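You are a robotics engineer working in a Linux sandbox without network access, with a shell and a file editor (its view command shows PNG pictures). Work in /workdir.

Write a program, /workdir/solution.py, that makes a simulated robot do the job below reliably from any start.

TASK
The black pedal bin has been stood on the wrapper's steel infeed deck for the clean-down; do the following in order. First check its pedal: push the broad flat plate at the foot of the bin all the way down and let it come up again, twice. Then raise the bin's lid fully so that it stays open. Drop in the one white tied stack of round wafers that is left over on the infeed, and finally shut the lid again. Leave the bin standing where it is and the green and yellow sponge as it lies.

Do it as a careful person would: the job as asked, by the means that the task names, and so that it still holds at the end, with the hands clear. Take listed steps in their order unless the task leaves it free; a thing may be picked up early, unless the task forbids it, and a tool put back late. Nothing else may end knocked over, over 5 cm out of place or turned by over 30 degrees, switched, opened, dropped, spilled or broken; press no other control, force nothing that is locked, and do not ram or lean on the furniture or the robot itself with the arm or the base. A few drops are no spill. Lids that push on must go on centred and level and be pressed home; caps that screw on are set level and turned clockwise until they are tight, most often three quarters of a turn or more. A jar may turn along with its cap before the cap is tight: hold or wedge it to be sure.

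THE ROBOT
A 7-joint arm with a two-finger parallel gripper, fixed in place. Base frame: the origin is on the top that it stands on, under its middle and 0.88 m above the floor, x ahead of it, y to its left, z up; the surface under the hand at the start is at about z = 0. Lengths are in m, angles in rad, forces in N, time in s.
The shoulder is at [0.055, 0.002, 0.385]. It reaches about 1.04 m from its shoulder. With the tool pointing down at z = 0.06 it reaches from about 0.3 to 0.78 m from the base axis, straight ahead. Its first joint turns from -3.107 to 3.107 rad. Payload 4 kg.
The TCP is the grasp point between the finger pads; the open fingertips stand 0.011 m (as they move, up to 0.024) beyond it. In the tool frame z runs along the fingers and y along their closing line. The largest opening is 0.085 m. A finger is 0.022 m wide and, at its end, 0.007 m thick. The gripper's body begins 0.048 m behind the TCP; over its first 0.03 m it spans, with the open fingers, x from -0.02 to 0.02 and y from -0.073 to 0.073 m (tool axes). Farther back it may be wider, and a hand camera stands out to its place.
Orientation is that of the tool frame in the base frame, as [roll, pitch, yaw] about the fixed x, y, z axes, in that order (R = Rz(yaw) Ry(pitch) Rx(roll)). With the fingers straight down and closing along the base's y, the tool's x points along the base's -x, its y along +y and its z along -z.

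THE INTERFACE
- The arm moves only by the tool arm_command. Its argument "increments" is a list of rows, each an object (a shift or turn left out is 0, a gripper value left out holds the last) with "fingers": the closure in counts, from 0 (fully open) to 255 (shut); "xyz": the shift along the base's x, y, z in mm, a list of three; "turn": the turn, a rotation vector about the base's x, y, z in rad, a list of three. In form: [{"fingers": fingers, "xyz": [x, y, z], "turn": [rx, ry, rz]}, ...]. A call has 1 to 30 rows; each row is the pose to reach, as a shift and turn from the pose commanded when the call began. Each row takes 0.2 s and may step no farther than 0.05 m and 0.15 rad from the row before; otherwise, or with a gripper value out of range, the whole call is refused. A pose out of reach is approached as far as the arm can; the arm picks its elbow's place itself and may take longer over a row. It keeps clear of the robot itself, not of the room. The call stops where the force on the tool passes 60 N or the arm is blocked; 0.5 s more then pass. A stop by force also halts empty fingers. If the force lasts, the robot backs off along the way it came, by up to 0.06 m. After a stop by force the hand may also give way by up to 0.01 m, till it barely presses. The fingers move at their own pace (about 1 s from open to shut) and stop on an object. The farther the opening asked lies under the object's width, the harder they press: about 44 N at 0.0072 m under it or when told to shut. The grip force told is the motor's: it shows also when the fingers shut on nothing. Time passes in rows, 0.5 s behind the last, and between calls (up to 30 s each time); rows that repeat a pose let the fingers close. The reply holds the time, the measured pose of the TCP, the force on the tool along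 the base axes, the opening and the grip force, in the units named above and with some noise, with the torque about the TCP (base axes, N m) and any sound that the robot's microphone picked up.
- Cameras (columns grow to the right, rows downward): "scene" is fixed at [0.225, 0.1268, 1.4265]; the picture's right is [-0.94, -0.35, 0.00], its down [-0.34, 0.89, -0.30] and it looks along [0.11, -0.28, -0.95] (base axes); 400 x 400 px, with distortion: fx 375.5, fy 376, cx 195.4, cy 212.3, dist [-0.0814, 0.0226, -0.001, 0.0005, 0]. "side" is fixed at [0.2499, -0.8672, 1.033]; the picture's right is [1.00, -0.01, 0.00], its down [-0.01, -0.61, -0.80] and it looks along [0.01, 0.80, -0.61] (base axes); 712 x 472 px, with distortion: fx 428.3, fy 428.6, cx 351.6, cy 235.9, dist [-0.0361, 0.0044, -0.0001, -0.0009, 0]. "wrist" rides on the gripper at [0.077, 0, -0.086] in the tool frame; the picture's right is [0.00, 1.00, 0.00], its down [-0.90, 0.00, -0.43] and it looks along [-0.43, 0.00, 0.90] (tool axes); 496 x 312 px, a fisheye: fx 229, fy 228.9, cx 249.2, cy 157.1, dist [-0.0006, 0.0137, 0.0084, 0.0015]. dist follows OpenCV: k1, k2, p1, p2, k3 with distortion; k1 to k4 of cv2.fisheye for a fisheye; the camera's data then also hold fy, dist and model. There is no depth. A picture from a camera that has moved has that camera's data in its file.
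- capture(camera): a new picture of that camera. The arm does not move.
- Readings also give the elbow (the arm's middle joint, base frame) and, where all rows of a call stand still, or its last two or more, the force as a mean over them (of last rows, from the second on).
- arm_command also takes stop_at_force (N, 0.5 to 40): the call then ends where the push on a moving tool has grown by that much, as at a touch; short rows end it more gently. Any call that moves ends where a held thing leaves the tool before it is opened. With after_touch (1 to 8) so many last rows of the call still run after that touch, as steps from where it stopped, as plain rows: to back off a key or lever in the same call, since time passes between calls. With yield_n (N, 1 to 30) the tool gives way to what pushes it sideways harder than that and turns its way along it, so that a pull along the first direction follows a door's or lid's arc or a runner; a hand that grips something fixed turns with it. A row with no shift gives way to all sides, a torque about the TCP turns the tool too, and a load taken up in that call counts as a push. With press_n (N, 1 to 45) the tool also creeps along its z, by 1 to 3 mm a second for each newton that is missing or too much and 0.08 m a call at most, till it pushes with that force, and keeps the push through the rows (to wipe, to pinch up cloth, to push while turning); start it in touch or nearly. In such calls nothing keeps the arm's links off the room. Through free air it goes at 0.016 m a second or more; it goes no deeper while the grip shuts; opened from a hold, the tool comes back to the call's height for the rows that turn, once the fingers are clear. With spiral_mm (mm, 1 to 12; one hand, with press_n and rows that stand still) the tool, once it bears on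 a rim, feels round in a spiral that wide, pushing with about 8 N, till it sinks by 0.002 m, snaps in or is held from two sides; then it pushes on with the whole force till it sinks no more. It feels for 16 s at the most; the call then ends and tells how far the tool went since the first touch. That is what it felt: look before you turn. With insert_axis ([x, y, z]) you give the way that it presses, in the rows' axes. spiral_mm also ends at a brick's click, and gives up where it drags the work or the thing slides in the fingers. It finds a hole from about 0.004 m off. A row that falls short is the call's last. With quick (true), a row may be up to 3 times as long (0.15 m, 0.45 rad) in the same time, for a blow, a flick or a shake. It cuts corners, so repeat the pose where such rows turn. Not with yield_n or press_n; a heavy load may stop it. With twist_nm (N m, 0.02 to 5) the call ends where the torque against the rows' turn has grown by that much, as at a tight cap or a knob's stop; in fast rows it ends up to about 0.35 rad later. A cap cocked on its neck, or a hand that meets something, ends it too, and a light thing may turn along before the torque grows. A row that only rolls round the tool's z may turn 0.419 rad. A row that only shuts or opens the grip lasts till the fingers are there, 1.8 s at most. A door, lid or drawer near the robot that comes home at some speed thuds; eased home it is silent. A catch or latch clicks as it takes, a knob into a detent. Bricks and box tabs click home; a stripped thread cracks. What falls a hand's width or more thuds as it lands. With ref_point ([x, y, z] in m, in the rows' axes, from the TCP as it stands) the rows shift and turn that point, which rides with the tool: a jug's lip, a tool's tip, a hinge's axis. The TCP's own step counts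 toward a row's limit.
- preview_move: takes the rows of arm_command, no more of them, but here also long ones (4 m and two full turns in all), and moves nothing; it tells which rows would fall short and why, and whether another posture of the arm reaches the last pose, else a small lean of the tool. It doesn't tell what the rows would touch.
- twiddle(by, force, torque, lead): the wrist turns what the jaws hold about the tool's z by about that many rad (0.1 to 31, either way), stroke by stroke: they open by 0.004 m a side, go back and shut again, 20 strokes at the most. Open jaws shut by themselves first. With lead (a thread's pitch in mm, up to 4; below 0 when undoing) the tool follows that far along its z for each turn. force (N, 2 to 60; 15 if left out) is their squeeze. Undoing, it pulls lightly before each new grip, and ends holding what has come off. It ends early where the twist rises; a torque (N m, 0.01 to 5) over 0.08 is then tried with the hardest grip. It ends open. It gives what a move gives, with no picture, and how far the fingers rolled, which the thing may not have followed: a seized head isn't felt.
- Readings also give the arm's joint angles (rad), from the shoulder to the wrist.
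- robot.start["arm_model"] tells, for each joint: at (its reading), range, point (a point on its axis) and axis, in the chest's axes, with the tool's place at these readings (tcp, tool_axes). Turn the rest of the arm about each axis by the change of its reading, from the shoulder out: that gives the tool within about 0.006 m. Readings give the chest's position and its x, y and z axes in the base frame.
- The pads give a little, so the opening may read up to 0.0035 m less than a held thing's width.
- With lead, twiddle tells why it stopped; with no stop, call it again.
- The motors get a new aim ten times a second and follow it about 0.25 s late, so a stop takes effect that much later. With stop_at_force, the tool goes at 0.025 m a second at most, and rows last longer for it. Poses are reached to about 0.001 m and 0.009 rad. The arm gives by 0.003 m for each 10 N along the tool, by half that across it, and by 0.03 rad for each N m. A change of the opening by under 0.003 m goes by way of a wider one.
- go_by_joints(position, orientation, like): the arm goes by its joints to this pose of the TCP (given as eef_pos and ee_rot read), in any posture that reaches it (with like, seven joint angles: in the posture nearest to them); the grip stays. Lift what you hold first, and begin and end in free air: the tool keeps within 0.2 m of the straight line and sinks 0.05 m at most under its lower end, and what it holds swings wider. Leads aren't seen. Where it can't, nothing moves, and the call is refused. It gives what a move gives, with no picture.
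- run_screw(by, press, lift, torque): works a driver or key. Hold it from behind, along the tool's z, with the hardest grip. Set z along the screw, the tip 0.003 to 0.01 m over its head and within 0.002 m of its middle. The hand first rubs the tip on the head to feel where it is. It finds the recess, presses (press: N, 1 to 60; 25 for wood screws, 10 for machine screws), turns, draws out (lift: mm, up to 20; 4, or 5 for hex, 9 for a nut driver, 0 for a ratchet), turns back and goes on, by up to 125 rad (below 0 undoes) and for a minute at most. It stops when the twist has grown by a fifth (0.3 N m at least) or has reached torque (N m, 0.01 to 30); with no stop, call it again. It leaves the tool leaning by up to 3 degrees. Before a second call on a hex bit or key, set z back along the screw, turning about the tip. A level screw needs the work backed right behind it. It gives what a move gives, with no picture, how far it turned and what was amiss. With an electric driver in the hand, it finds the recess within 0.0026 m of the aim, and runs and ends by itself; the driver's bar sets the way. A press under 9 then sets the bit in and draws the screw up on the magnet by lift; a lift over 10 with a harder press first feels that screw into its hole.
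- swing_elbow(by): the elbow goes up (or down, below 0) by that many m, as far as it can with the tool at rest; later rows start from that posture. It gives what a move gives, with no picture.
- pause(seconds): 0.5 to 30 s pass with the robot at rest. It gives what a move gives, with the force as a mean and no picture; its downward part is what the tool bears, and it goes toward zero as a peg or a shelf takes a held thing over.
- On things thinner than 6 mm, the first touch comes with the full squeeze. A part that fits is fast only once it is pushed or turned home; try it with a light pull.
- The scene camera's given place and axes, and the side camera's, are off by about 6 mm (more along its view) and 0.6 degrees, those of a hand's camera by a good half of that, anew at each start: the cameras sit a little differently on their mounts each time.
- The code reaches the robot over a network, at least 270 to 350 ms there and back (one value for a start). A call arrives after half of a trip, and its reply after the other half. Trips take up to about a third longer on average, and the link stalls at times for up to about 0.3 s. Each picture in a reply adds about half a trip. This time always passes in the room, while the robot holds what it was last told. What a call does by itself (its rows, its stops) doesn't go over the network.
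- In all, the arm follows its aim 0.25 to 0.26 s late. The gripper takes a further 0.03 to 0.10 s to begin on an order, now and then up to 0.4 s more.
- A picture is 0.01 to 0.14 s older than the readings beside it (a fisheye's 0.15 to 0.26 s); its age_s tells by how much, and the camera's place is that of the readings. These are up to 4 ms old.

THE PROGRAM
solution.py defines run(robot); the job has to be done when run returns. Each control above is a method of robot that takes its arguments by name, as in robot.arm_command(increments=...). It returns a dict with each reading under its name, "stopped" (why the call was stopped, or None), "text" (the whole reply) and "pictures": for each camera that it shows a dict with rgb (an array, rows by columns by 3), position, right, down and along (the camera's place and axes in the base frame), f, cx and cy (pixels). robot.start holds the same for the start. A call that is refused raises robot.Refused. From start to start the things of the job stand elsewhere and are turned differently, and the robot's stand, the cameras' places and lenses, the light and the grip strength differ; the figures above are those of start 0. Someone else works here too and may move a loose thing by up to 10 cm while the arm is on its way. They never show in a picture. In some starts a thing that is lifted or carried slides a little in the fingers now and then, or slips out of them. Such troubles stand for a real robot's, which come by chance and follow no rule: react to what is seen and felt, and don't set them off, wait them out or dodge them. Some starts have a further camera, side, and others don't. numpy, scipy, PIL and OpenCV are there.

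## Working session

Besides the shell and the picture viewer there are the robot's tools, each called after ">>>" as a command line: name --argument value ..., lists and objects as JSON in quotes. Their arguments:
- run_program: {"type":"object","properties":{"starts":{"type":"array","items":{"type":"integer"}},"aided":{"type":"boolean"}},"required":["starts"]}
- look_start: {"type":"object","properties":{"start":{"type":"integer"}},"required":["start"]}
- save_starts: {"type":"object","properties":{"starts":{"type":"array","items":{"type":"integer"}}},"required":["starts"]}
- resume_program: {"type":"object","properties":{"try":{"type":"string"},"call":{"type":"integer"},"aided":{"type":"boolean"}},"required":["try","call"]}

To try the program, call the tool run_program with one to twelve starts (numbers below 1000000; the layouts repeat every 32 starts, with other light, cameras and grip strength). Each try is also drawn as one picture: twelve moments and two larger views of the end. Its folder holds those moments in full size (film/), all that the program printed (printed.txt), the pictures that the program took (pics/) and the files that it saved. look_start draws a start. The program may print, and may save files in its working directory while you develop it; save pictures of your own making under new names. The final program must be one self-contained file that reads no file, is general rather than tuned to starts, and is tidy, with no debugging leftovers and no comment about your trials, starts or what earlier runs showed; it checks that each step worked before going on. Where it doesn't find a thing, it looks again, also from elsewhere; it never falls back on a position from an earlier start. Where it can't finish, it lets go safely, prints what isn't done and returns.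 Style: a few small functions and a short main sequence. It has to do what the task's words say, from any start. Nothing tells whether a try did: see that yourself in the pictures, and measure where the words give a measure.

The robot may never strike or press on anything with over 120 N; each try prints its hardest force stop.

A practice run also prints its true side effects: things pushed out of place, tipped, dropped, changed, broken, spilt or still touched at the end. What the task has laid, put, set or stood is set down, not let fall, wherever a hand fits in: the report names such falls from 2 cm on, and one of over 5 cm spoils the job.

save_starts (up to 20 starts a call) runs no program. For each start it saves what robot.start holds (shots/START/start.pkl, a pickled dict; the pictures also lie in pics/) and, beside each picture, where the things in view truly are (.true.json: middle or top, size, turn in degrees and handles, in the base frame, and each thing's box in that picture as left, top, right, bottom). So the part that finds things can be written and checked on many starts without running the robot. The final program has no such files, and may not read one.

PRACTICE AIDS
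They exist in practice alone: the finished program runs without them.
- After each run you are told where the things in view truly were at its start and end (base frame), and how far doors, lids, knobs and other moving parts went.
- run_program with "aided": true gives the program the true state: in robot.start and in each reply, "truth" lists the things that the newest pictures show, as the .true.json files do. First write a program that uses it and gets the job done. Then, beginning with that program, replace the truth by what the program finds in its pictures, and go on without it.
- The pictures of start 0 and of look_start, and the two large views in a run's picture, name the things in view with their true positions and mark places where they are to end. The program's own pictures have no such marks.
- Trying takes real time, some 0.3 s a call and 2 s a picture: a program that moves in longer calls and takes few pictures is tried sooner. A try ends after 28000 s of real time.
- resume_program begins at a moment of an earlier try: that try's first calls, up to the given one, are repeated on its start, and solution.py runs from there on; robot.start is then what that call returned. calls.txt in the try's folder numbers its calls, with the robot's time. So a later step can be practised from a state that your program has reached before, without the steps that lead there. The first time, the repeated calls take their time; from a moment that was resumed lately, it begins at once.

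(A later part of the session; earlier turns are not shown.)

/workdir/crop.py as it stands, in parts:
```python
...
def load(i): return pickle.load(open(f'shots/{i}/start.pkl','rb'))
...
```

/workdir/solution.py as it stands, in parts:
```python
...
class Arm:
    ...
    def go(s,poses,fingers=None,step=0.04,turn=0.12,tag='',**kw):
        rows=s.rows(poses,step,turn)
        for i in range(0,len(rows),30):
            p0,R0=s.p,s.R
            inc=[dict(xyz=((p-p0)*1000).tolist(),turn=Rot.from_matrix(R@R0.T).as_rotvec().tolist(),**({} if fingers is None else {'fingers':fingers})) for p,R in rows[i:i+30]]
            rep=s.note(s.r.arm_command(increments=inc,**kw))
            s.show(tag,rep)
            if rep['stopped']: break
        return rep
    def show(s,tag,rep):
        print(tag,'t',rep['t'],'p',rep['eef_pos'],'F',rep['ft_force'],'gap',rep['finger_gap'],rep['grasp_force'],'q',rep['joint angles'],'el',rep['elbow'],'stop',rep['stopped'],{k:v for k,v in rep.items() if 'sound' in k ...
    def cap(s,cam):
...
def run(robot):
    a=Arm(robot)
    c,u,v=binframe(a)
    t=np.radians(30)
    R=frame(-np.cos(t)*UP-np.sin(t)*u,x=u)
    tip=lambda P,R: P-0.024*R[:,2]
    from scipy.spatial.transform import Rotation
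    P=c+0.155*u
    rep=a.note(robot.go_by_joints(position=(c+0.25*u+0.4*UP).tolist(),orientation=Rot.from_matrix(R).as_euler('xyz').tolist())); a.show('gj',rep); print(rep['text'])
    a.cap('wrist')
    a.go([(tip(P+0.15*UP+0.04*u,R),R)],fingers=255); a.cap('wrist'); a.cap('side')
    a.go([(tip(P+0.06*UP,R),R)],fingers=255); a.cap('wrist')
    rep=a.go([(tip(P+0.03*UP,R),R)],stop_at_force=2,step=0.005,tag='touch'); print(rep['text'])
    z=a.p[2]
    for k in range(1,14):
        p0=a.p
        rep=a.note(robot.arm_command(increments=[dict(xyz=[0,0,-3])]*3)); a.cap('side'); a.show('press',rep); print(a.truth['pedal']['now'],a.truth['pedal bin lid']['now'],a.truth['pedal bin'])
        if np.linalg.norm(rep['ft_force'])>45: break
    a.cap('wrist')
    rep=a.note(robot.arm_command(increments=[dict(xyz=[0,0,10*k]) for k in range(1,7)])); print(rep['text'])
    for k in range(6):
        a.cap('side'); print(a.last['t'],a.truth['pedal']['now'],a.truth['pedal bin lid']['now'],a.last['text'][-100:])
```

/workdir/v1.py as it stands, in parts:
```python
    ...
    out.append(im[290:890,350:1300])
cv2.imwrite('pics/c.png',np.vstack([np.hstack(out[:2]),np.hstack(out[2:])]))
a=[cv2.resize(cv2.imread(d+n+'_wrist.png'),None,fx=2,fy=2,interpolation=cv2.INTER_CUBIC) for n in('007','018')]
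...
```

>>> run_program --starts '[4]' --aided true

```text
start 4: the program ran to its end; ended at 51 s after 42 calls; force stops 0; side effects: none; picture: runs/004_start4/film.png
truly, at the start (base frame, m): pedal middle [0.348, -0.311, 0.039], turned to -0.0 degrees (shut 0.0, open 6.0); pedal bin lid middle [0.495, -0.289, 0.363], turned to -0.0 degrees (shut 0.0, open 94.0); long tied wafer stack middle [0.678, 0.168, 0.037], turned 98.0 degrees; pedal bin middle [0.496, -0.288, 0.173], turned -81.0 degrees
truly, at the end (base frame, m): pedal middle [0.348, -0.311, 0.039], turned to -0.0 degrees (shut 0.0, open 6.0); pedal bin lid middle [0.495, -0.289, 0.363], turned to -0.0 degrees (shut 0.0, open 94.0); long tied wafer stack middle [0.678, 0.168, 0.037], turned 98.0 degrees; pedal bin middle [0.496, -0.289, 0.173], turned -81.0 degrees; sponge middle [0.226, -0.057, 0.016]; sliding guide rail middle [0.611, -0.149, 0.023], slid to 0.0 (shut 0.0, open 0.03); chain carrier middle [0.571, 0.001, -0.086], slid to 0.0 (shut -0.793, open 1.32); chain pusher middle [0.484, 0.082, 0.002], slid to -0.0 (shut -0.104, open 0.004)
truly, parts that move: pedal turns from 0 (shut) to 6 (open) degrees: -0 at the start, -0 to 6.5 on the way, -0 at the end; pedal bin lid turns from 0 (shut) to 94 (open) degrees: -0 at the start, -0 to 68.3 on the way, -0 at the end; sliding guide rail slides from 0 (shut) to 30 (open) mm: 0 at the start, 0 to 0 on the way, 0 at the end; chain carrier slides from -793 (shut) to 1320 (open) mm: 0 at the start, 0 to 0 on the way, 0 at the end; chain pusher slides from -104 (shut) to 4 (open) mm: -0 at the start, -0 to -0 on the way, -0 at the end; chain carrier slides from -1008 (shut) to 1104 (open) mm: 0 at the start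, 0 to 0 on the way, 0 at the end
 0.173], 'size': [0.25, 0.25, 0.345], 'yaw': -81.0, 'tilt': 0, 'foot_top_z': [0.0, 0.345]}
press t 40.6 p [0.3328, -0.3143, 0.0406] F [0.1, 2.4, 9.2] gap 0.0 28.0 q [-1.286, 0.974, -0.072, 2.135, -1.693, 0.459, -0.054] el [0.1531, -0.335, 0.6227] stop None {} [] {'pedal': 6.5, 'pedal bin lid': 68.2, 'sliding guide rail': 0.0, 'chain carrier': 0.0, 'chain pusher': -0.0}
6.5 68.2 {'name': 'pedal bin', 'centre': [0.496, -0.289, 0.173], 'size': [0.25, 0.25, 0.345], 'yaw': -81.0, 'tilt': 0, 'foot_top_z': [0.0, 0.345]}
press t 42.6 p [0.3328, -0.3143, 0.0406] F [-0.8, 2.4, 15.3] gap 0.0 27.7 q [-1.286, 0.974, -0.072, 2.135, -1.695, 0.461, -0.051] el [0.1531, -0.335, 0.6227] stop None {} [] {'pedal': 6.5, 'pedal bin lid': 68.2, 'sliding guide rail': 0.0, 'chain carrier': 0.0, 'chain pusher': -0.0}
6.5 68.2 {'name': 'pedal bin', 'centre': [0.496, -0.289, 0.173], 'size': [0.25, 0.25, 0.345], 'yaw': -81.0, 'tilt': 0, 'foot_top_z': [0.0, 0.345]}
press t 44.6 p [0.3328, -0.3143, 0.0405] F [-2.2, 3.4, 22.7] gap 0.0 27.7 q [-1.286, 0.976, -0.07, 2.135, -1.698, 0.464, -0.045] el [0.1478, -0.3353, 0.6204] stop None {} [] {'pedal': 6.5, 'pedal bin lid': 68.3, 'sliding guide rail': 0.0, 'chain carrier': 0.0, 'chain pusher': -0.0}
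6.5 68.3 {'name': 'pedal bin', 'centre': [0.496, -0.289, 0.173], 'size': [0.25, 0.25, 0.345], 'yaw': -81.0, 'tilt': 0, 'foot_top_z': [0.0, 0.345]}
t: 47.7
eef_pos: [0.3319, -0.3147, 0.0903]
ee_rot: [-3.14, 0.518, -2.99]
ft_force: [0.6, 0.3, 0.4]
torque: [-0.01, 0.04, -0.02]
finger_gap: 0.0
grasp_force: 30.1
joint angles: [-1.285, 0.831, -0.073, 2.159, -1.466, 0.459, -0.321]
elbow: [0.1433, -0.2982, 0.6661]
joints allow a turn about the tool's z of: [2.793, -6.109]
chest position: [-0.0001, 0.0, 0.3847]
chest axes: [[1.0, 0.0, 0.0], [0.0, 1.0, 0.0], [0.0, 0.0, 1.0]]
47.7 -0.0 -0.0 est position: [-0.0001, 0.0, 0.3847]
chest axes: [[1.0, 0.0, 0.0], [0.0, 1.0, 0.0], [0.0, 0.0, 1.0]]
47.7 -0.0 -0.0 est position: [-0.0001, 0.0, 0.3847]
chest axes: [[1.0, 0.0, 0.0], [0.0, 1.0, 0.0], [0.0, 0.0, 1.0]]
47.7 -0.0 -0.0 est position: [-0.0001, 0.0, 0.3847]
chest axes: [[1.0, 0.0, 0.0], [0.0, 1.0, 0.0], [0.0, 0.0, 1.0]]
47.7 -0.0 -0.0 est position: [-0.0001, 0.0, 0.3847]
chest axes: [[1.0, 0.0, 0.0], [0.0, 1.0, 0.0], [0.0, 0.0, 1.0]]
47.7 -0.0 -0.0 est position: [-0.0001, 0.0, 0.3847]
chest axes: [[1.0, 0.0, 0.0], [0.0, 1.0, 0.0], [0.0, 0.0, 1.0]]
47.7 -0.0 -0.0 est position: [-0.0001, 0.0, 0.3847]
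chest axes: [[1.0, 0.0, 0.0], [0.0, 1.0, 0.0], [0.0, 0.0, 1.0]]
```

```bash
cd /workdir; grep -E '^(press|touch|gj| t|stop)' runs/004_start4/printed.txt | sed -E "s/ q \[.*stop/ stop/; s/, 'sliding.*//" ; ls runs/004_start4/pics | grep png | tr '\n' ' '
```

```text
gj t 11.5 p [0.2483, -0.3253, 0.3995] F [-0.6, -0.3, -0.8] gap 0.0851 0.1 stop None {} [] {'pedal': -0.0, 'pedal bin lid': -0.0}
 t 14.3 p [0.2907, -0.318, 0.1708] F [-0.4, -0.1, 0.0] gap 0.0 30.8 stop None {} [] {'pedal': -0.0, 'pedal bin lid': -0.0
 t 16.8 p [0.3321, -0.3127, 0.0812] F [0.5, -0.1, 0.0] gap 0.0 30.8 stop None {} [] {'pedal': -0.0, 'pedal bin lid': -0.0
touch t 19.1 p [0.3315, -0.3142, 0.0703] F [0.0, -0.2, 1.5] gap 0.0 28.1 stopped in row 5: the force on the tool changed by as much as was asked; the commanded pose now lies on the row's line, as far along as the tool got {} [] {'pedal': 0.0, 'pedal bin lid': -0.0
stopped in row 5: the force on the tool changed by as much as was asked; the commanded pose now lies on the row's line, as far along as the tool got
press t 20.6 p [0.3317, -0.3141, 0.0701] F [-1.7, 0.2, 7.9] gap 0.0 28.0 stop None {} [] {'pedal': 0.0, 'pedal bin lid': -0.0
press t 22.6 p [0.3319, -0.3141, 0.0695] F [-2.8, 1.8, 12.8] gap 0.0 27.7 stop None {} [] {'pedal': 0.1, 'pedal bin lid': 1.0
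press t 24.6 p [0.3319, -0.314, 0.067] F [-2.5, 0.9, 13.0] gap 0.0 27.8 stop None {} [] {'pedal': 0.7, 'pedal bin lid': 7.2
press t 26.6 p [0.332, -0.3142, 0.0632] F [-3.4, 2.8, 12.2] gap 0.0 28.1 stop None {} [] {'pedal': 1.5, 'pedal bin lid': 16.0
press t 28.6 p [0.3319, -0.3142, 0.0599] F [-1.4, 1.9, 12.3] gap 0.0 28.1 stop None {} [] {'pedal': 2.2, 'pedal bin lid': 23.3
press t 30.6 p [0.332, -0.3142, 0.0563] F [-3.0, 2.0, 11.6] gap 0.0 27.9 stop None {} [] {'pedal': 3.1, 'pedal bin lid': 32.4
press t 32.6 p [0.332, -0.3143, 0.0531] F [-1.0, 1.8, 10.7] gap 0.0 28.0 stop None {} [] {'pedal': 3.8, 'pedal bin lid': 39.5
press t 34.6 p [0.3321, -0.314, 0.0497] F [-0.4, 2.6, 10.0] gap 0.0 27.9 stop None {'heard': 'click'} [] {'pedal': 4.5, 'pedal bin lid': 47.4
press t 36.6 p [0.3325, -0.3142, 0.0462] F [-0.9, 1.8, 8.3] gap 0.0 28.1 stop None {} [] {'pedal': 5.3, 'pedal bin lid': 55.8
press t 38.6 p [0.3326, -0.3143, 0.0422] F [0.5, 2.2, 6.4] gap 0.0 28.1 stop None {} [] {'pedal': 6.2, 'pedal bin lid': 64.9
press t 40.6 p [0.3328, -0.3143, 0.0406] F [0.1, 2.4, 9.2] gap 0.0 28.0 stop None {} [] {'pedal': 6.5, 'pedal bin lid': 68.2
press t 42.6 p [0.3328, -0.3143, 0.0406] F [-0.8, 2.4, 15.3] gap 0.0 27.7 stop None {} [] {'pedal': 6.5, 'pedal bin lid': 68.2
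press t 44.6 p [0.3328, -0.3143, 0.0405] F [-2.2, 3.4, 22.7] gap 0.0 27.7 stop None {} [] {'pedal': 6.5, 'pedal bin lid': 68.3
000_scene.png 000_side.png 000_wrist.png 003_wrist.png 005_wrist.png 006_side.png 009_wrist.png 012_side.png 015_side.png 017_side.png 019_side.png 022_side.png 024_side.png 026_side.png 029_side.png 031_side.png 033_side.png 036_side.png 038_side.png 040_side.png 041_wrist.png 044_side.png 045_side.png 046_side.png 047_side.png 048_side.png 049_side.png 
```

View /workdir/runs/004_start4/film.png

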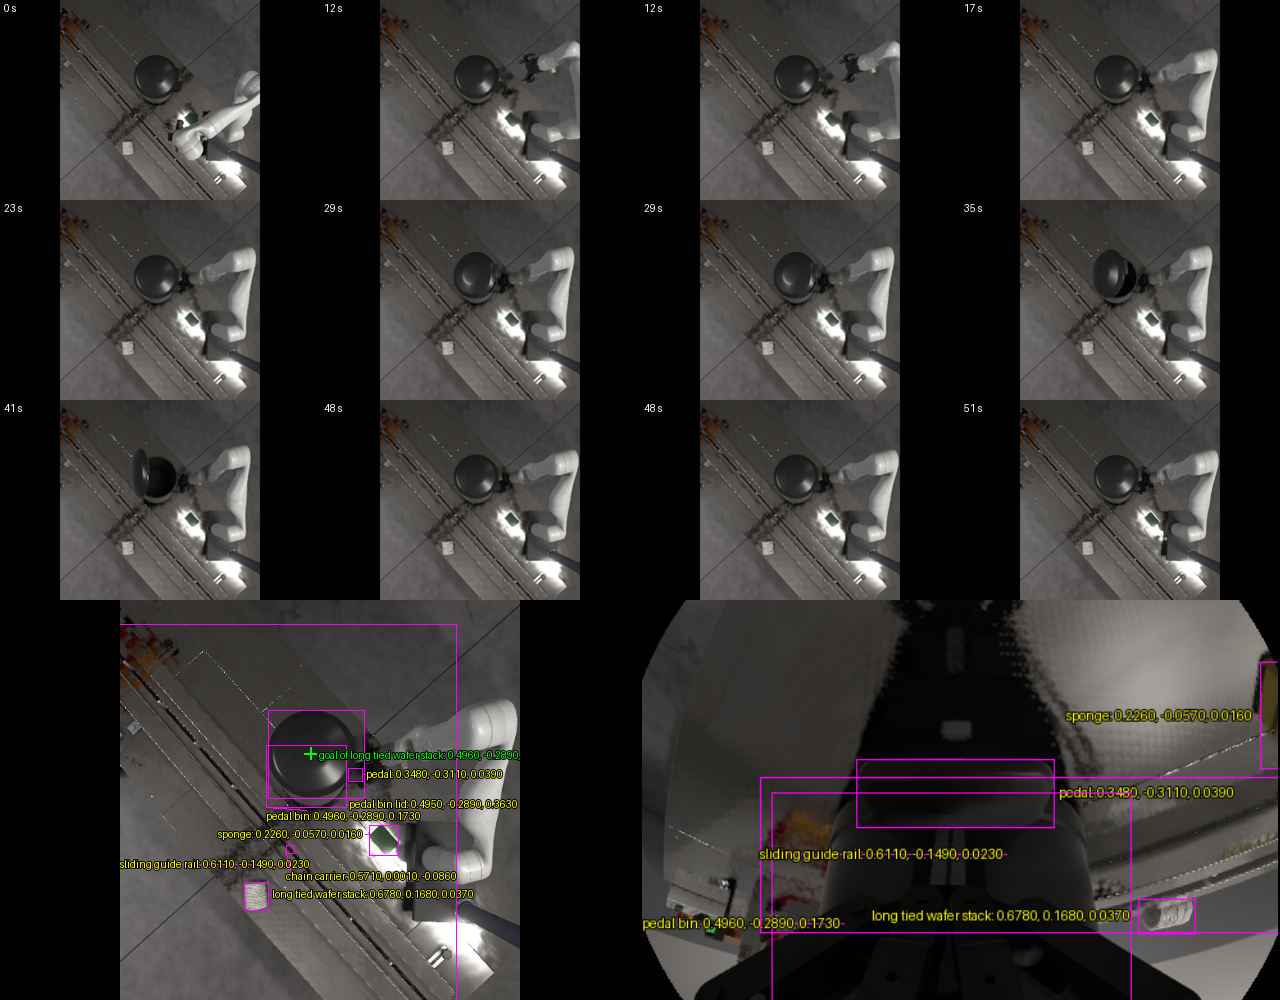

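```bash
cd /workdir; cat > dev/kin.py <<'E'
class Chain:
    """The arm's kinematics, for many postures at once."""
    def __init__(self, start):
        model = start['arm_model']
        axes, origin = np.array(start['chest axes']).T, np.array(start['chest position'])
        self.at = np.array(model['at'])
        self.low, self.high = np.array(model['range']).T
        self.points = np.array(model['point']) @ axes.T + origin
        self.axes = np.array(model['axis']) @ axes.T
        self.axes /= np.linalg.norm(self.axes, axis=1, keepdims=True)
        self.tcp = axes @ model['tcp'] + origin
        self.tool = Rot.from_matrix(axes @ np.array(model['tool_axes']).T).as_matrix()

    def forward(self, q):
        R, t = np.tile(np.eye(3), (len(q), 1, 1)), np.zeros((len(q), 3))
        points, axes = [], []
        for i in range(7):
            points.append(R @ self.points[i] + t)
            axes.append(R @ self.axes[i])
            R = R @ Rot.from_rotvec(np.outer(q[:, i] - self.at[i], self.axes[i])).as_matrix()
            t = points[i] - R @ self.points[i]
        return R @ self.tcp + t, R @ self.tool, np.stack(points, 1), np.stack(axes, 1)

    def solve(self, q, p, R, rounds=4, W=np.ones(7)):
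        for _ in range(rounds):
            at, tool, points, axes = self.forward(q)
            miss = np.hstack([p - at, 0.3 * Rot.from_matrix(R @ tool.transpose(0, 2, 1)).as_rotvec()])
            J = np.concatenate([np.cross(axes, at[:, None] - points), 0.3 * axes], 2)*W[None,:,None]
            step = (J @ np.linalg.solve(J.transpose(0, 2, 1) @ J + 2e-4 * np.eye(6), miss[..., None]))[..., 0]*W
            q = q + step / np.maximum(1, np.abs(step).max(1, keepdims=True) / 0.4)
        return q, np.linalg.norm(miss, axis=1)
E
cat > k1.py <<'E'
exec(open('dev/base.py').read()); exec(open('dev/kin.py').read())
np.set_printoptions(precision=3,suppress=True)
s=pickle.load(open('shots/4/start.pkl','rb')); ch=Chain(s)
print(ch.forward(np.zeros((1,7))))
def sim(qa,qb):
    qa,qb=np.array([qa]),np.array([qb])
    pa,Ra,_,_=ch.forward(qa); pb,Rb,_,_=ch.forward(qb)
    w=Rot.from_matrix(Rb[0]@Ra[0].T).as_rotvec(); q=qa
    for k in np.linspace(0,1,40):
        q,e=ch.solve(q,pa+(pb-pa)*k,Rot.from_rotvec(w*k).as_matrix()@Ra)
    print(qa[0],'\n  real',qb[0],'\n  sim ',q[0],e, ch.forward(qb)[2][0,3],ch.forward(q)[2][0,3])
L=[s['joint angles'],[1.993, -0.408, 1.667, 0.969, 0.473, 2.049, 3.06],[0.559, -0.405, 1.215, 1.592, -0.658, 0.232, 1.998],[0.339, -0.23, 1.251, 1.592, -1.239, 0.442, 0.845],[-0.089, 0.314, 0.733, 0.501, 0.002, 2.053, -2.019],[-0.288, 0.377, 0.728, 1.166, -0.25, 1.684, -2.04]]
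for a,b in zip(L,L[1:]): sim(a,b)
import re
L=[eval(re.search(r' q (\[.*?\])',l).group(1)) for l in open('runs/004_start4/printed.txt') if ' q [' in l]
for a,b in zip(L[:3],L[1:]): sim(a,b)
E
python3 k1.py
```

```text
(array([[0.06 , 0.001, 1.429]]), array([[[-1.,  0., -0.],
        [-0., -1., -0.],
        [-0., -0.,  1.]]]), array([[[ 0.06 ,  0.   ,  0.256],
        [ 0.06 , -0.005,  0.385],
        [ 0.06 , -0.012,  0.595],
        [ 0.06 , -0.005,  0.806],
        [ 0.06 ,  0.001,  1.014],
        [ 0.06 ,  0.001,  1.12 ],
        [ 0.06 ,  0.001,  1.287]]]), array([[[ 0.,  0.,  1.],
        [-0.,  1.,  0.],
        [-0., -0., -1.],
        [-0.,  1.,  0.],
        [ 0.,  0., -1.],
        [-0.,  1.,  0.],
        [ 0.,  0., -1.]]]))
[ 1.918 -0.515  1.196  1.625  0.482  1.703  2.44 ] 
  real [ 1.993 -0.408  1.667  0.969  0.473  2.049  3.06 ] 
  sim  [ 2.035 -0.567  1.334  0.968  0.709  2.162  2.851] [0.] [ 0.137 -0.142  0.774] [ 0.168 -0.193  0.743]
[ 1.993 -0.408  1.667  0.969  0.473  2.049  3.06 ] 
  real [ 0.559 -0.405  1.215  1.592 -0.658  0.232  1.998] 
  sim  [ 0.55  -0.397  1.219  1.592 -0.703  0.239  2.036] [0.] [-0.071 -0.093  0.774] [-0.069 -0.09   0.775]
[ 0.559 -0.405  1.215  1.592 -0.658  0.232  1.998] 
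  real [ 0.339 -0.23   1.251  1.592 -1.239  0.442  0.845] 
  sim  [ 0.346 -0.235  1.252  1.592 -1.23   0.436  0.841] [0.] [-0.022 -0.039  0.796] [-0.023 -0.04   0.795]
[ 0.339 -0.23   1.251  1.592 -1.239  0.442  0.845] 
  real [-0.089  0.314  0.733  0.501  0.002  2.053 -2.019] 
  sim  [-0.63   0.343 -0.629  0.465  0.712  2.13  -2.269] [0.] [ 0.193 -0.019  0.784] [ 0.167 -0.087  0.782]
[-0.089  0.314  0.733  0.501  0.002  2.053 -2.019] 
  real [-0.288  0.377  0.728  1.166 -0.25   1.684 -2.04 ] 
  sim  [-0.285  0.378  0.733  1.166 -0.252  1.684 -2.038] [0.] [ 0.21  -0.052  0.774] [ 0.211 -0.052  0.774]
[-1.216  0.152  0.298  1.862 -0.602  1.248 -1.246] 
  real [-1.279  0.599  0.098  2.18  -1.11   0.656 -0.632] 
  sim  [-1.27   0.599  0.11   2.18  -1.115  0.662 -0.627] [0.] [ 0.123 -0.229  0.732] [ 0.125 -0.229  0.732]
[-1.279  0.599  0.098  2.18  -1.11   0.656 -0.632] 
  real [-1.293  0.859 -0.082  2.161 -1.518  0.456 -0.257] 
  sim  [-1.275  0.857 -0.057  2.162 -1.524  0.474 -0.255] [0.] [ 0.142 -0.308  0.66 ] [ 0.147 -0.306  0.66 ]
[-1.293  0.859 -0.082  2.161 -1.518  0.456 -0.257] 
  real [-1.297  0.89  -0.082  2.154 -1.571  0.452 -0.195] 
  sim  [-1.299  0.89  -0.084  2.154 -1.571  0.45  -0.195] [0.] [ 0.143 -0.316  0.65 ] [ 0.142 -0.316  0.65 ]
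```

```bash
cd /workdir; cat > dev/core.py <<'E'
import itertools

import cv2
import numpy as np
from scipy.spatial.transform import Rotation

UP = np.array([0.0, 0.0, 1.0])
OPEN, SHUT = 0, 255
BIN_RADIUS, RIM_Z, DOME_Z, HINGE_Z = 0.125, 0.349, 0.382, 0.349
LID_OPEN = np.radians(94)

# Spheres round the hand in the tool frame: x, y, z, radius. The fingers come first.
FINGERS = 3
HAND = np.array([
    [0, 0.045, 0, 0.018], [0, -0.045, 0, 0.018], [0, 0, 0.008, 0.018],
    [0, 0.05, -0.065, 0.028], [0, -0.05, -0.065, 0.028], [0, 0, -0.105, 0.045],
    [0.08, 0, -0.1, 0.022], [-0.045, 0, -0.103, 0.025],
    [0.055, 0.03, -0.155, 0.025], [0.055, -0.03, -0.155, 0.025],
    [0, 0, -0.16, 0.042], [0, 0, -0.21, 0.042], [0, 0, -0.26, 0.05], [0, 0, -0.31, 0.06]])


class Failed(Exception):
    """A step could not be done."""


def unit(v):
    return np.asarray(v, float) / np.linalg.norm(v, axis=-1, keepdims=True)


def heading(angle):
    return np.array([np.cos(angle), np.sin(angle), 0.0])


def turned(axis, angle):
    return Rotation.from_rotvec(np.asarray(axis) * angle).as_matrix()


def tool_axes(z, x):
    """The orientation with the fingers along z and the camera's side as near to x as can be."""
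    z = unit(z)
    y = unit(np.cross(z, x))
    return np.column_stack([np.cross(y, z), y, z])


def subdivide(start, poses, step, turn):
    """The way from start through the poses in steps of at most this shift and turn."""
    rows = []
    for (p0, r0), (p1, r1) in zip([start] + list(poses), poses):
        spin = Rotation.from_matrix(r1 @ r0.T).as_rotvec()
        count = max(1, int(np.ceil(max(np.linalg.norm(p1 - p0) / step, np.linalg.norm(spin) / turn))))
        rows += [(p0 + (p1 - p0) * k / count, turned(spin, k / count) @ r0) for k in range(1, count + 1)]
    return rows


class Bin:
    """Where the bin stands, which way its pedal points, and how far its lid is raised."""

    def __init__(self, x, y, yaw, lid=0.0):
        self.centre, self.yaw, self.lid = np.array([x, y, 0.0]), yaw, lid
        self.front = heading(yaw)
        self.side = np.cross(UP, self.front)
        self.axes = np.column_stack([self.front, self.side, UP])
        self.hinge = self.at(-BIN_RADIUS, 0, HINGE_Z)

    def at(self, front, side, z):
        return self.centre + self.axes @ [front, side, z]

    def with_lid(self, angle):
        return Bin(*self.centre[:2], self.yaw, angle)

    def lid_axes(self, angle):
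        """From the hinge to the tab, along the hinge, and out of the lid's top."""
        return turned(-self.side, angle) @ self.axes

    def distance(self, points, lid=None):
        """How far the points are from the bin's wall, lid and tab."""
        local = points - self.centre
        wall = np.hypot(np.hypot(local[..., 0], local[..., 1]) - 0.12, np.maximum(local[..., 2] - RIM_Z, 0)) - 0.005
        r, s, n = np.moveaxis((points - self.hinge) @ self.lid_axes(self.lid if lid is None else lid), -1, 0)
        disc = np.hypot(np.maximum(np.hypot(r - BIN_RADIUS, s) - 0.11, 0), n - 0.012) - 0.018
        tab = np.sqrt((r - 0.262) ** 2 + np.maximum(np.abs(s) - 0.03, 0) ** 2 + n ** 2) - 0.015
        return np.minimum(wall, np.minimum(disc, tab))


class Chain:
    """The arm's kinematics and bulk, for many postures at once."""

    def __init__(self, start):
        model = start["arm_model"]
        chest, origin = np.array(start["chest axes"]).T, np.array(start["chest position"])
        self.at = np.array(model["at"])
        self.low, self.high = np.array(model["range"]).T
        self.points = np.array(model["point"]) @ chest.T + origin
        self.axes = unit(np.array(model["axis"]) @ chest.T)
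        self.tcp = chest @ model["tcp"] + origin
        self.tool = Rotation.from_matrix(chest @ np.array(model["tool_axes"]).T).as_matrix()

    def forward(self, q):
        rot, shift = np.tile(np.eye(3), (len(q), 1, 1)), np.zeros((len(q), 3))
        points, axes = [], []
        for i in range(7):
            points.append(rot @ self.points[i] + shift)
            axes.append(rot @ self.axes[i])
            rot = rot @ turned(self.axes[i], q[:, i, None] - self.at[i])
            shift = points[i] - rot @ self.points[i]
        return rot @ self.tcp + shift, rot @ self.tool, np.stack(points, 1), np.stack(axes, 1)

    def solve(self, q, p, rot, rounds, free=np.ones(7)):
        """The least change of the free joints that reaches the poses, and by how much it misses."""
        for _ in range(rounds):
            tcp, tool, points, axes = self.forward(q)
            miss = np.hstack([p - tcp, 0.3 * Rotation.from_matrix(rot @ tool.transpose(0, 2, 1)).as_rotvec()])
            jac = np.concatenate([np.cross(axes, tcp[:, None] - points), 0.3 * axes], 2) * free[:, None]
            step = (jac @ np.linalg.solve(jac.transpose(0, 2, 1) @ jac + 2e-4 * np.eye(6), miss[..., None]))[..., 0]
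            q = q + step / np.maximum(1, np.abs(step).max(1, keepdims=True) / 0.4)
        return q, np.linalg.norm(miss, axis=1)

    def postures(self, p, rot):
        """Elbow-up postures for each pose, with the index of the pose that each is for."""
        swivels = [-0.8, -0.4, 0.0, 0.4, 0.8]
        index = np.repeat(np.arange(len(p)), len(swivels))
        wrist = (p - 0.31 * rot[:, :, 2] - self.points[0])[index]
        q = np.tile([0, 0.4, 0, 1.3, 0, 1.0, 0], (len(index), 1))
        q[:, 0], q[:, 2] = np.arctan2(wrist[:, 1], wrist[:, 0]), np.tile(swivels, len(p))
        q, _ = self.solve(q, p[index], rot[index], 30, np.array([1, 1, 0, 1, 1, 1, 1]))
        flipped = q * [1, 1, 1, 1, 1, -1, 1] + np.pi * np.array([0, 0, 0, 0, 1, 0, 1])
        return (np.vstack([q, flipped]) + np.pi) % (2 * np.pi) - np.pi, np.tile(index, 2)

    def slack(self, q):
        """How far the joints are from their ends, and the elbow from being straight."""
        return np.minimum(np.minimum(q - self.low, self.high - q).min(1), q[:, 3] - 0.25)

    def clearance(self, q, distance, fingers=True):
        """The least gap between the arm and the bin, the deck, or the robot's own column."""
        tcp, tool, points, _ = self.forward(q)
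        hand = HAND if fingers else HAND[FINGERS:]
        share = np.linspace(0, 0.85, 6)[:, None]
        forearm = points[:, 3, None] + share * (points[:, 5, None] - points[:, 3, None])
        centres = np.concatenate([tcp[:, None] + hand[:, :3] @ tool.transpose(0, 2, 1), forearm], 1)
        column = np.hypot(np.linalg.norm(centres[..., :2] - self.points[0, :2], axis=-1),
                          np.maximum(centres[..., 2] - 0.42, 0)) - 0.07
        gaps = np.minimum(np.minimum(distance(centres), column), centres[..., 2] - 0.02)
        return (gaps - np.r_[hand[:, 3], np.full(len(share), 0.06)]).min(1)


class Arm:
    """The robot with its latest readings, and the ways to move it."""

    def __init__(self, robot):
        self.robot, self.state, self.chain = robot, robot.start, Chain(robot.start)
        self.heard = ""

    @property
    def pose(self):
        return np.array(self.state["eef_pos"]), Rotation.from_euler("xyz", self.state["ee_rot"]).as_matrix()

    @property
    def joints(self):
        return np.array(self.state["joint angles"])

    def call(self, control, **arguments):
        self.state = getattr(self.robot, control)(**arguments)
        self.heard += str(self.state.get("heard") or "")
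        return self.state["stopped"]

    def picture(self, camera):
        return self.robot.capture(camera=camera)["pictures"][camera]

    def grip(self, closure):
        self.call("arm_command", increments=[{"fingers": int(closure)}])

    def follow(self, poses, step=0.03, turn=0.1, **options):
        """Moves the tool along straight lines through the poses; gives the reason if it was stopped."""
        rows = subdivide(self.pose, poses, step, turn)
        for first in range(0, len(rows), 30):
            p0, r0 = self.pose
            increments = [{"xyz": (1000 * (p - p0)).tolist(), "turn": Rotation.from_matrix(r @ r0.T).as_rotvec().tolist()}
                          for p, r in rows[first:first + 30]]
            stopped = self.call("arm_command", increments=increments, **options)
            if stopped:
                return stopped
        return None

    def choose(self, paths, distance, costs=None, lids=None, here=False):
        """Of paths with equally many poses, the one that the arm follows best, and the posture to begin in."""
        p = np.array([[pose[0] for pose in path] for path in paths])
        rot = np.array([[pose[1] for pose in path] for path in paths])
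        if here:
            q, index = np.tile(self.joints, (len(paths), 1)), np.arange(len(paths))
        else:
            q, index = self.chain.postures(p[:, 0], rot[:, 0])
        first, slack, gap, travel = q, np.inf, np.inf, 0
        for k in range(p.shape[1]):
            before = q
            q, miss = self.chain.solve(q, p[index, k], rot[index, k], 5)
            lid = distance if lids is None else lambda points: distance(points, lids[k])
            slack = np.minimum(slack, np.where(miss < 0.002, self.chain.slack(q), -1))
            gap = np.minimum(gap, self.chain.clearance(q, lid, fingers=False))
            travel = travel + np.abs(q - before).max(1)
        score = (4 * np.minimum(slack, 0.3) + 30 * np.minimum(gap, 0.04) - 0.15 * travel - 0.2 * np.abs(first[:, 2])
                 - 0.05 * np.abs(first - self.joints).max(1) - (0 if costs is None else np.array(costs)[index]))
        score[(slack < 0.03) | (gap < 0.003)] = -np.inf
        best = int(np.argmax(score))
        self.info = (round(slack[best], 2), round(gap[best], 3), round(travel[best], 2), first[best].round(2))
        if score[best] == -np.inf:
            raise Failed("the arm has no clear way to that place")
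        return index[best], first[best]

    def travel(self, goal, distance):
        """Goes by the joints to a posture, raising the arm on the way as far as is needed to keep clear."""
        start, share = self.joints, np.linspace(0, 1, 60)[:, None]
        direct = start + share * (goal - start)
        bump = np.minimum(1, 4 * np.minimum(share, 1 - share))
        need = np.minimum(0.06, self.chain.clearance(np.array([start, goal]), distance).min() - 0.005)
        best, best_score = None, -np.inf
        for shoulder, elbow in itertools.product([0, -0.2, -0.4, -0.7, 0.2], [0, -0.3, -0.6, -1.0, 0.3]):
            way = direct + bump * [0, shoulder, 0, elbow, 0, 0, 0]
            way[1:-1, 1] = np.maximum(way[1:-1, 1], np.minimum(direct[1:-1, 1], -0.25))
            way[1:-1, 3] = np.clip(way[1:-1, 3], 0.3, 2.4)
            gap = self.chain.clearance(way, distance).min()
            score = min(gap, need) - 0.004 * (abs(shoulder) + abs(elbow))
            if gap > min(need, 0.02) and score > best_score:
                best, best_score = way, score
        if best is None:
            raise Failed("the arm has no clear way to that posture")
        self.run_joints(best)

    def run_joints(self, way):
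        """Follows a dense list of postures in as few straight legs as keep close to it."""
        first = 0
        while first < len(way) - 1:
            last = len(way) - 1
            while last > first + 1:
                leg = np.linspace(way[first], way[last], last - first + 1)
                tcp = self.chain.forward(leg)[0]
                bulge = np.linalg.norm(tcp - np.linspace(tcp[0], tcp[-1], len(leg)), axis=1).max()
                sink = min(tcp[0, 2], tcp[-1, 2]) - tcp[:, 2].min()
                if np.abs(leg - way[first:last + 1]).max() < 0.03 and bulge < 0.12 and sink < 0.03:
                    break
                last -= 1
            tcp, tool, _, _ = self.chain.forward(way[last][None])
            if self.call("go_by_joints", position=tcp[0].tolist(), like=way[last].tolist(),
                         orientation=Rotation.from_matrix(tool[0]).as_euler("xyz").tolist()):
                raise Failed("the arm was stopped on its way: " + self.state["stopped"])
            first = last

    def begin(self, paths, distance, costs=None, lids=None):
        """Goes to the first pose of the best of the paths and gives that path's index."""
        index, posture = self.choose(paths, distance, costs, lids)
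        self.travel(posture, distance)
        return index


def camera_pose(position, target, up):
    """The tool's pose that puts the wrist camera here, looking at the target, with this way up in the picture."""
    rot = tool_axes(target - position, up) @ turned([0, 1, 0], np.arcsin(0.43))
    return position - rot @ [0.077, 0, -0.086], rot
E
cat > dev/dbg.py <<'E'

TRUTH = {}
def _note(rep):
    for t in rep.get('truth') or []: TRUTH[t['name']] = t
_call, _pic, _choose = Arm.call, Arm.picture, Arm.choose
def call(self, control, **a):
    s = _call(self, control, **a); r = self.state
    print(control[:6], 't', r['t'], 'p', r['eef_pos'], 'F', r['ft_force'], 'gap', r['finger_gap'], r['grasp_force'], 'q', np.round(r['joint angles'], 2).tolist(), ('dq %.2f' % np.abs(np.array(a['like']) - r['joint angles']).max()) if 'like' in a else '', (s or '')[:70], r.get('heard') or '', r.get('fell short') or '')
    return s
def pic(self, camera):
    rep = self.robot.capture(camera=camera); _note(rep)
    if TRUTH: print('  truth', camera, {n: (t.get('now') if 'now' in t else t['centre']) for n, t in TRUTH.items() if 'pedal' in n or 'stack' in n})
    return rep['pictures'][camera]
def choose(self, *a, **k):
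    try: r = _choose(self, *a, **k)
    finally: print('  choose', self.info)
    return r
Arm.call, Arm.picture, Arm.choose = call, pic, choose
def true_bin():
    u = np.array(TRUTH['pedal']['centre']) - TRUTH['pedal']['pivot']
    return Bin(*TRUTH['pedal bin']['centre'][:2], np.arctan2(u[1], u[0]))
E
cat > dev/e3.py <<'E'
def run(robot):
    _note(robot.start); arm = Arm(robot); b = true_bin()
    def look(pos, tgt, ups):
        try:
            paths = [[camera_pose(pos, tgt, up)] for up in ups]
            i = arm.begin(paths, b.distance); arm.call('pause', seconds=0.5); arm.picture('wrist')
        except Failed as e: print(e)
    look(b.at(0.17, 0, 0.55), b.at(0.13, 0, 0.35), [b.front, b.side, -b.side])
    look(b.at(0.16, 0.17, 0.353), b.at(0.14, 0, 0.353), [b.front, UP])
    look(b.at(0.3, 0.0, 0.353), b.at(0.14, 0, 0.353), [UP, -UP, b.side, -b.side])
    look(b.at(0.28, 0.08, 0.25), b.at(0.14, 0, 0.353), [UP, -UP, b.side, -b.side, b.front])
    look(b.at(0.27, 0.0, 0.2), b.at(0.15, 0, 0.04), [b.front])
    look(b.at(0.2, 0.18, 0.15), b.at(0.15, 0, 0.04), [b.front, -UP])
    look(b.at(-0.14, 0.0, 0.58), b.at(-0.12, 0, 0.35), [b.front, -b.front, b.side, -b.side])
    look(b.at(0, 0.0, 0.65), b.at(0, 0, 0.35), [b.front, -b.front, b.side, -b.side])
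E
cat dev/core.py dev/dbg.py dev/e3.py > solution.py
```

```text
(no output)
```

>>> run_program --starts '[13]' --aided true

```text
start 13: the program ran to its end; ended at 41 s after 21 calls; force stops 0; side effects: none; picture: runs/005_start13/film.png
truly, at the start (base frame, m): pedal middle [0.535, -0.08, 0.039], turned to -0.0 degrees (shut 0.0, open 6.0); pedal bin lid middle [0.527, 0.069, 0.363], turned to -0.0 degrees (shut 0.0, open 94.0); long tied wafer stack middle [0.378, 0.612, 0.037], turned 82.0 degrees; pedal bin middle [0.527, 0.07, 0.173], turned 3.0 degrees
truly, at the end (base frame, m): pedal middle [0.535, -0.08, 0.039], turned to -0.0 degrees (shut 0.0, open 6.0); pedal bin lid middle [0.527, 0.069, 0.363], turned to -0.0 degrees (shut 0.0, open 94.0); long tied wafer stack middle [0.378, 0.612, 0.037], turned 82.0 degrees; pedal bin middle [0.527, 0.07, 0.173], turned 3.0 degrees
truly, parts that move: pedal turns from 0 (shut) to 6 (open) degrees: -0 at the start, -0 to -0 on the way, -0 at the end; pedal bin lid turns from 0 (shut) to 94 (open) degrees: -0 at the start, -0 to -0 on the way, -0 at the end; sliding guide rail slides from 0 (shut) to 30 (open) mm: 0 at the start, 0 to 0 on the way, 0 at the end
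 'long tied wafer stack': [0.378, 0.612, 0.037], 'pedal bin': [0.527, 0.07, 0.173]}
  choose (np.float64(-1.0), np.float64(-0.06), np.float64(0.01), array([-0.39,  2.11, -0.8 , -0.02, -1.83,  2.5 ,  0.95]))
the arm has no clear way to that place
  choose (np.float64(0.9), np.float64(0.004), np.float64(0.0), array([-0.34,  0.81,  0.  ,  1.63, -0.26,  0.8 , -0.99]))
go_by_ t 19.6 p [0.5898, -0.1608, 0.281] F [-0.1, -0.5, -0.1] gap 0.0853 0.0 q [-0.91, 0.97, -0.28, 1.29, -0.77, 1.38, 0.41] dq 0.01   
go_by_ t 23.3 p [0.6296, -0.1507, 0.1936] F [0.8, 0.9, 0.4] gap 0.0853 0.0 q [-0.52, 0.87, -0.09, 1.33, -0.43, 0.99, -0.53] dq 0.01   
go_by_ t 25.6 p [0.536, -0.1072, 0.1316] F [-0.1, -0.4, 0.0] gap 0.0853 0.0 q [-0.33, 0.81, 0.02, 1.63, -0.28, 0.8, -0.97] dq 0.02   
pause t 26.9 p [0.5361, -0.1071, 0.1307] F [-0.3, -0.9, -0.4] gap 0.0853 0.0 q [-0.33, 0.81, 0.02, 1.63, -0.28, 0.8, -0.97]    
  truth wrist {'pedal': -0.0, 'pedal bin lid': -0.0, 'long tied wafer stack': [0.378, 0.612, 0.037], 'pedal bin': [0.527, 0.07, 0.173]}
  choose (np.float64(-1.0), np.float64(-0.049), np.float64(0.4), array([-0.  ,  1.69, -0.8 ,  0.09,  0.96,  2.41, -1.52]))
the arm has no clear way to that place
  choose (np.float64(0.92), np.float64(0.125), np.float64(0.0), array([ 0.63,  0.13,  0.  ,  1.61,  0.35,  1.08, -0.67]))
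go_by_ t 30.0 p [0.8004, -0.0399, 0.4408] F [0.2, 0.5, 0.2] gap 0.0853 0.0 q [-0.08, 0.64, 0.03, 1.02, -0.13, 0.87, -0.89] dq 0.02   
go_by_ t 32.4 p [0.6731, 0.2042, 0.6464] F [-1.0, -0.4, -0.6] gap 0.0853 0.1 q [0.39, 0.29, -0.02, 1.05, 0.22, 1.02, -0.75] dq 0.03   
go_by_ t 34.9 p [0.4878, 0.1985, 0.4696] F [-0.5, 0.8, -0.4] gap 0.0853 0.0 q [0.59, 0.13, -0.04, 1.61, 0.35, 1.09, -0.68] dq 0.04   
pause t 36.2 p [0.4879, 0.1985, 0.4696] F [0.1, 0.0, -0.1] gap 0.0853 0.1 q [0.59, 0.13, -0.04, 1.61, 0.35, 1.09, -0.68]    
  truth wrist {'pedal': -0.0, 'pedal bin lid': -0.0, 'long tied wafer stack': [0.378, 0.612, 0.037], 'pedal bin': [0.527, 0.07, 0.173]}
  choose (np.float64(0.87), np.float64(0.191), np.float64(0.0), array([ 0.2 , -0.02,  0.  ,  1.54,  0.07,  1.17, -0.15]))
go_by_ t 39.3 p [0.4943, 0.068, 0.5391] F [0.5, -0.4, -0.5] gap 0.0853 0.0 q [0.32, -0.02, 0.12, 1.55, 0.07, 1.17, -0.16] dq 0.12   
pause t 40.6 p [0.4943, 0.0682, 0.5389] F [0.4, -0.4, 0.4] gap 0.0853 0.0 q [0.32, -0.02, 0.12, 1.55, 0.08, 1.17, -0.16]    
  truth wrist {'pedal': -0.0, 'pedal bin lid': -0.0, 'long tied wafer stack': [0.378, 0.612, 0.037], 'pedal bin': [0.527, 0.07, 0.173]}
```

```bash
cd /workdir; cut -c1-170 runs/005_start13/printed.txt | grep -v truth | head -12; cat > vw.py <<'E'
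import sys,glob,cv2,numpy as np
# usage: vw.py scale cols files...
sc=float(sys.argv[1]); cols=int(sys.argv[2]); ims=[]
for f in sys.argv[3:]:
    im=cv2.imread(f); im=(255*(im/255.)**0.65).astype(np.uint8)
    im=cv2.resize(im,None,fx=sc,fy=sc,interpolation=cv2.INTER_CUBIC if sc>1 else cv2.INTER_AREA)
    cv2.putText(im,f.split('/')[1]+' '+f.split('/')[-1][:9],(5,15),0,0.5,(0,255,255),1); ims.append(im)
h=max(a.shape[0] for a in ims); w=max(a.shape[1] for a in ims)
out=np.zeros((h*((len(ims)+cols-1)//cols),w*cols,3),np.uint8)
for j,a in enumerate(ims): out[j//cols*h:j//cols*h+a.shape[0],j%cols*w:j%cols*w+a.shape[1]]=a
cv2.imwrite('pics/c.png',out)
E
python3 vw.py 1.8 2 $(ls runs/005_start13/pics/*wrist.png | tail -n +2)
```

```text
  choose (np.float64(0.77), np.float64(0.103), np.float64(0.0), array([-0.43,  0.1 ,  0.  ,  1.76, -0.44,  1.01,  0.62]))
go_by_ t 7.5 p [0.5026, -0.0796, 0.4411] F [0.4, -0.2, 0.8] gap 0.0853 0.0 q [-0.41, 0.1, 0.02, 1.76, -0.43, 1.01, 0.62] dq 0.02   
pause t 8.8 p [0.5026, -0.0796, 0.4412] F [-1.1, 0.2, -1.0] gap 0.0853 0.1 q [-0.41, 0.1, 0.02, 1.76, -0.43, 1.01, 0.62]    
  choose (np.float64(-1.0), np.float64(-0.068), np.float64(0.4), array([ 0.23,  1.74, -0.8 , -0.38,  2.89,  2.68,  0.51]))
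the arm has no clear way to that place
  choose (np.float64(0.44), np.float64(0.081), np.float64(0.0), array([-1.13,  1.04, -0.4 ,  1.57, -0.95,  1.6 ,  0.92]))
go_by_ t 11.2 p [0.595, -0.128, 0.4687] F [1.1, -0.2, 0.3] gap 0.0853 0.1 q [-0.6, 0.35, -0.09, 1.4, -0.57, 1.17, 0.7] dq 0.00   
go_by_ t 13.5 p [0.5761, -0.1585, 0.3724] F [-0.2, -0.2, -0.7] gap 0.0853 0.0 q [-0.95, 0.81, -0.28, 1.33, -0.84, 1.46, 0.85] dq 0.02   
go_by_ t 15.1 p [0.5043, -0.1208, 0.3536] F [0.0, -0.4, 1.1] gap 0.0853 0.1 q [-1.13, 1.04, -0.4, 1.58, -0.95, 1.6, 0.92] dq 0.00   
pause t 16.4 p [0.5045, -0.1206, 0.3534] F [-0.5, -0.9, -1.0] gap 0.0853 0.0 q [-1.13, 1.04, -0.4, 1.57, -0.95, 1.6, 0.92]    
  choose (np.float64(-1.0), np.float64(-0.06), np.float64(0.01), array([-0.39,  2.11, -0.8 , -0.02, -1.83,  2.5 ,  0.95]))
the arm has no clear way to that place
```

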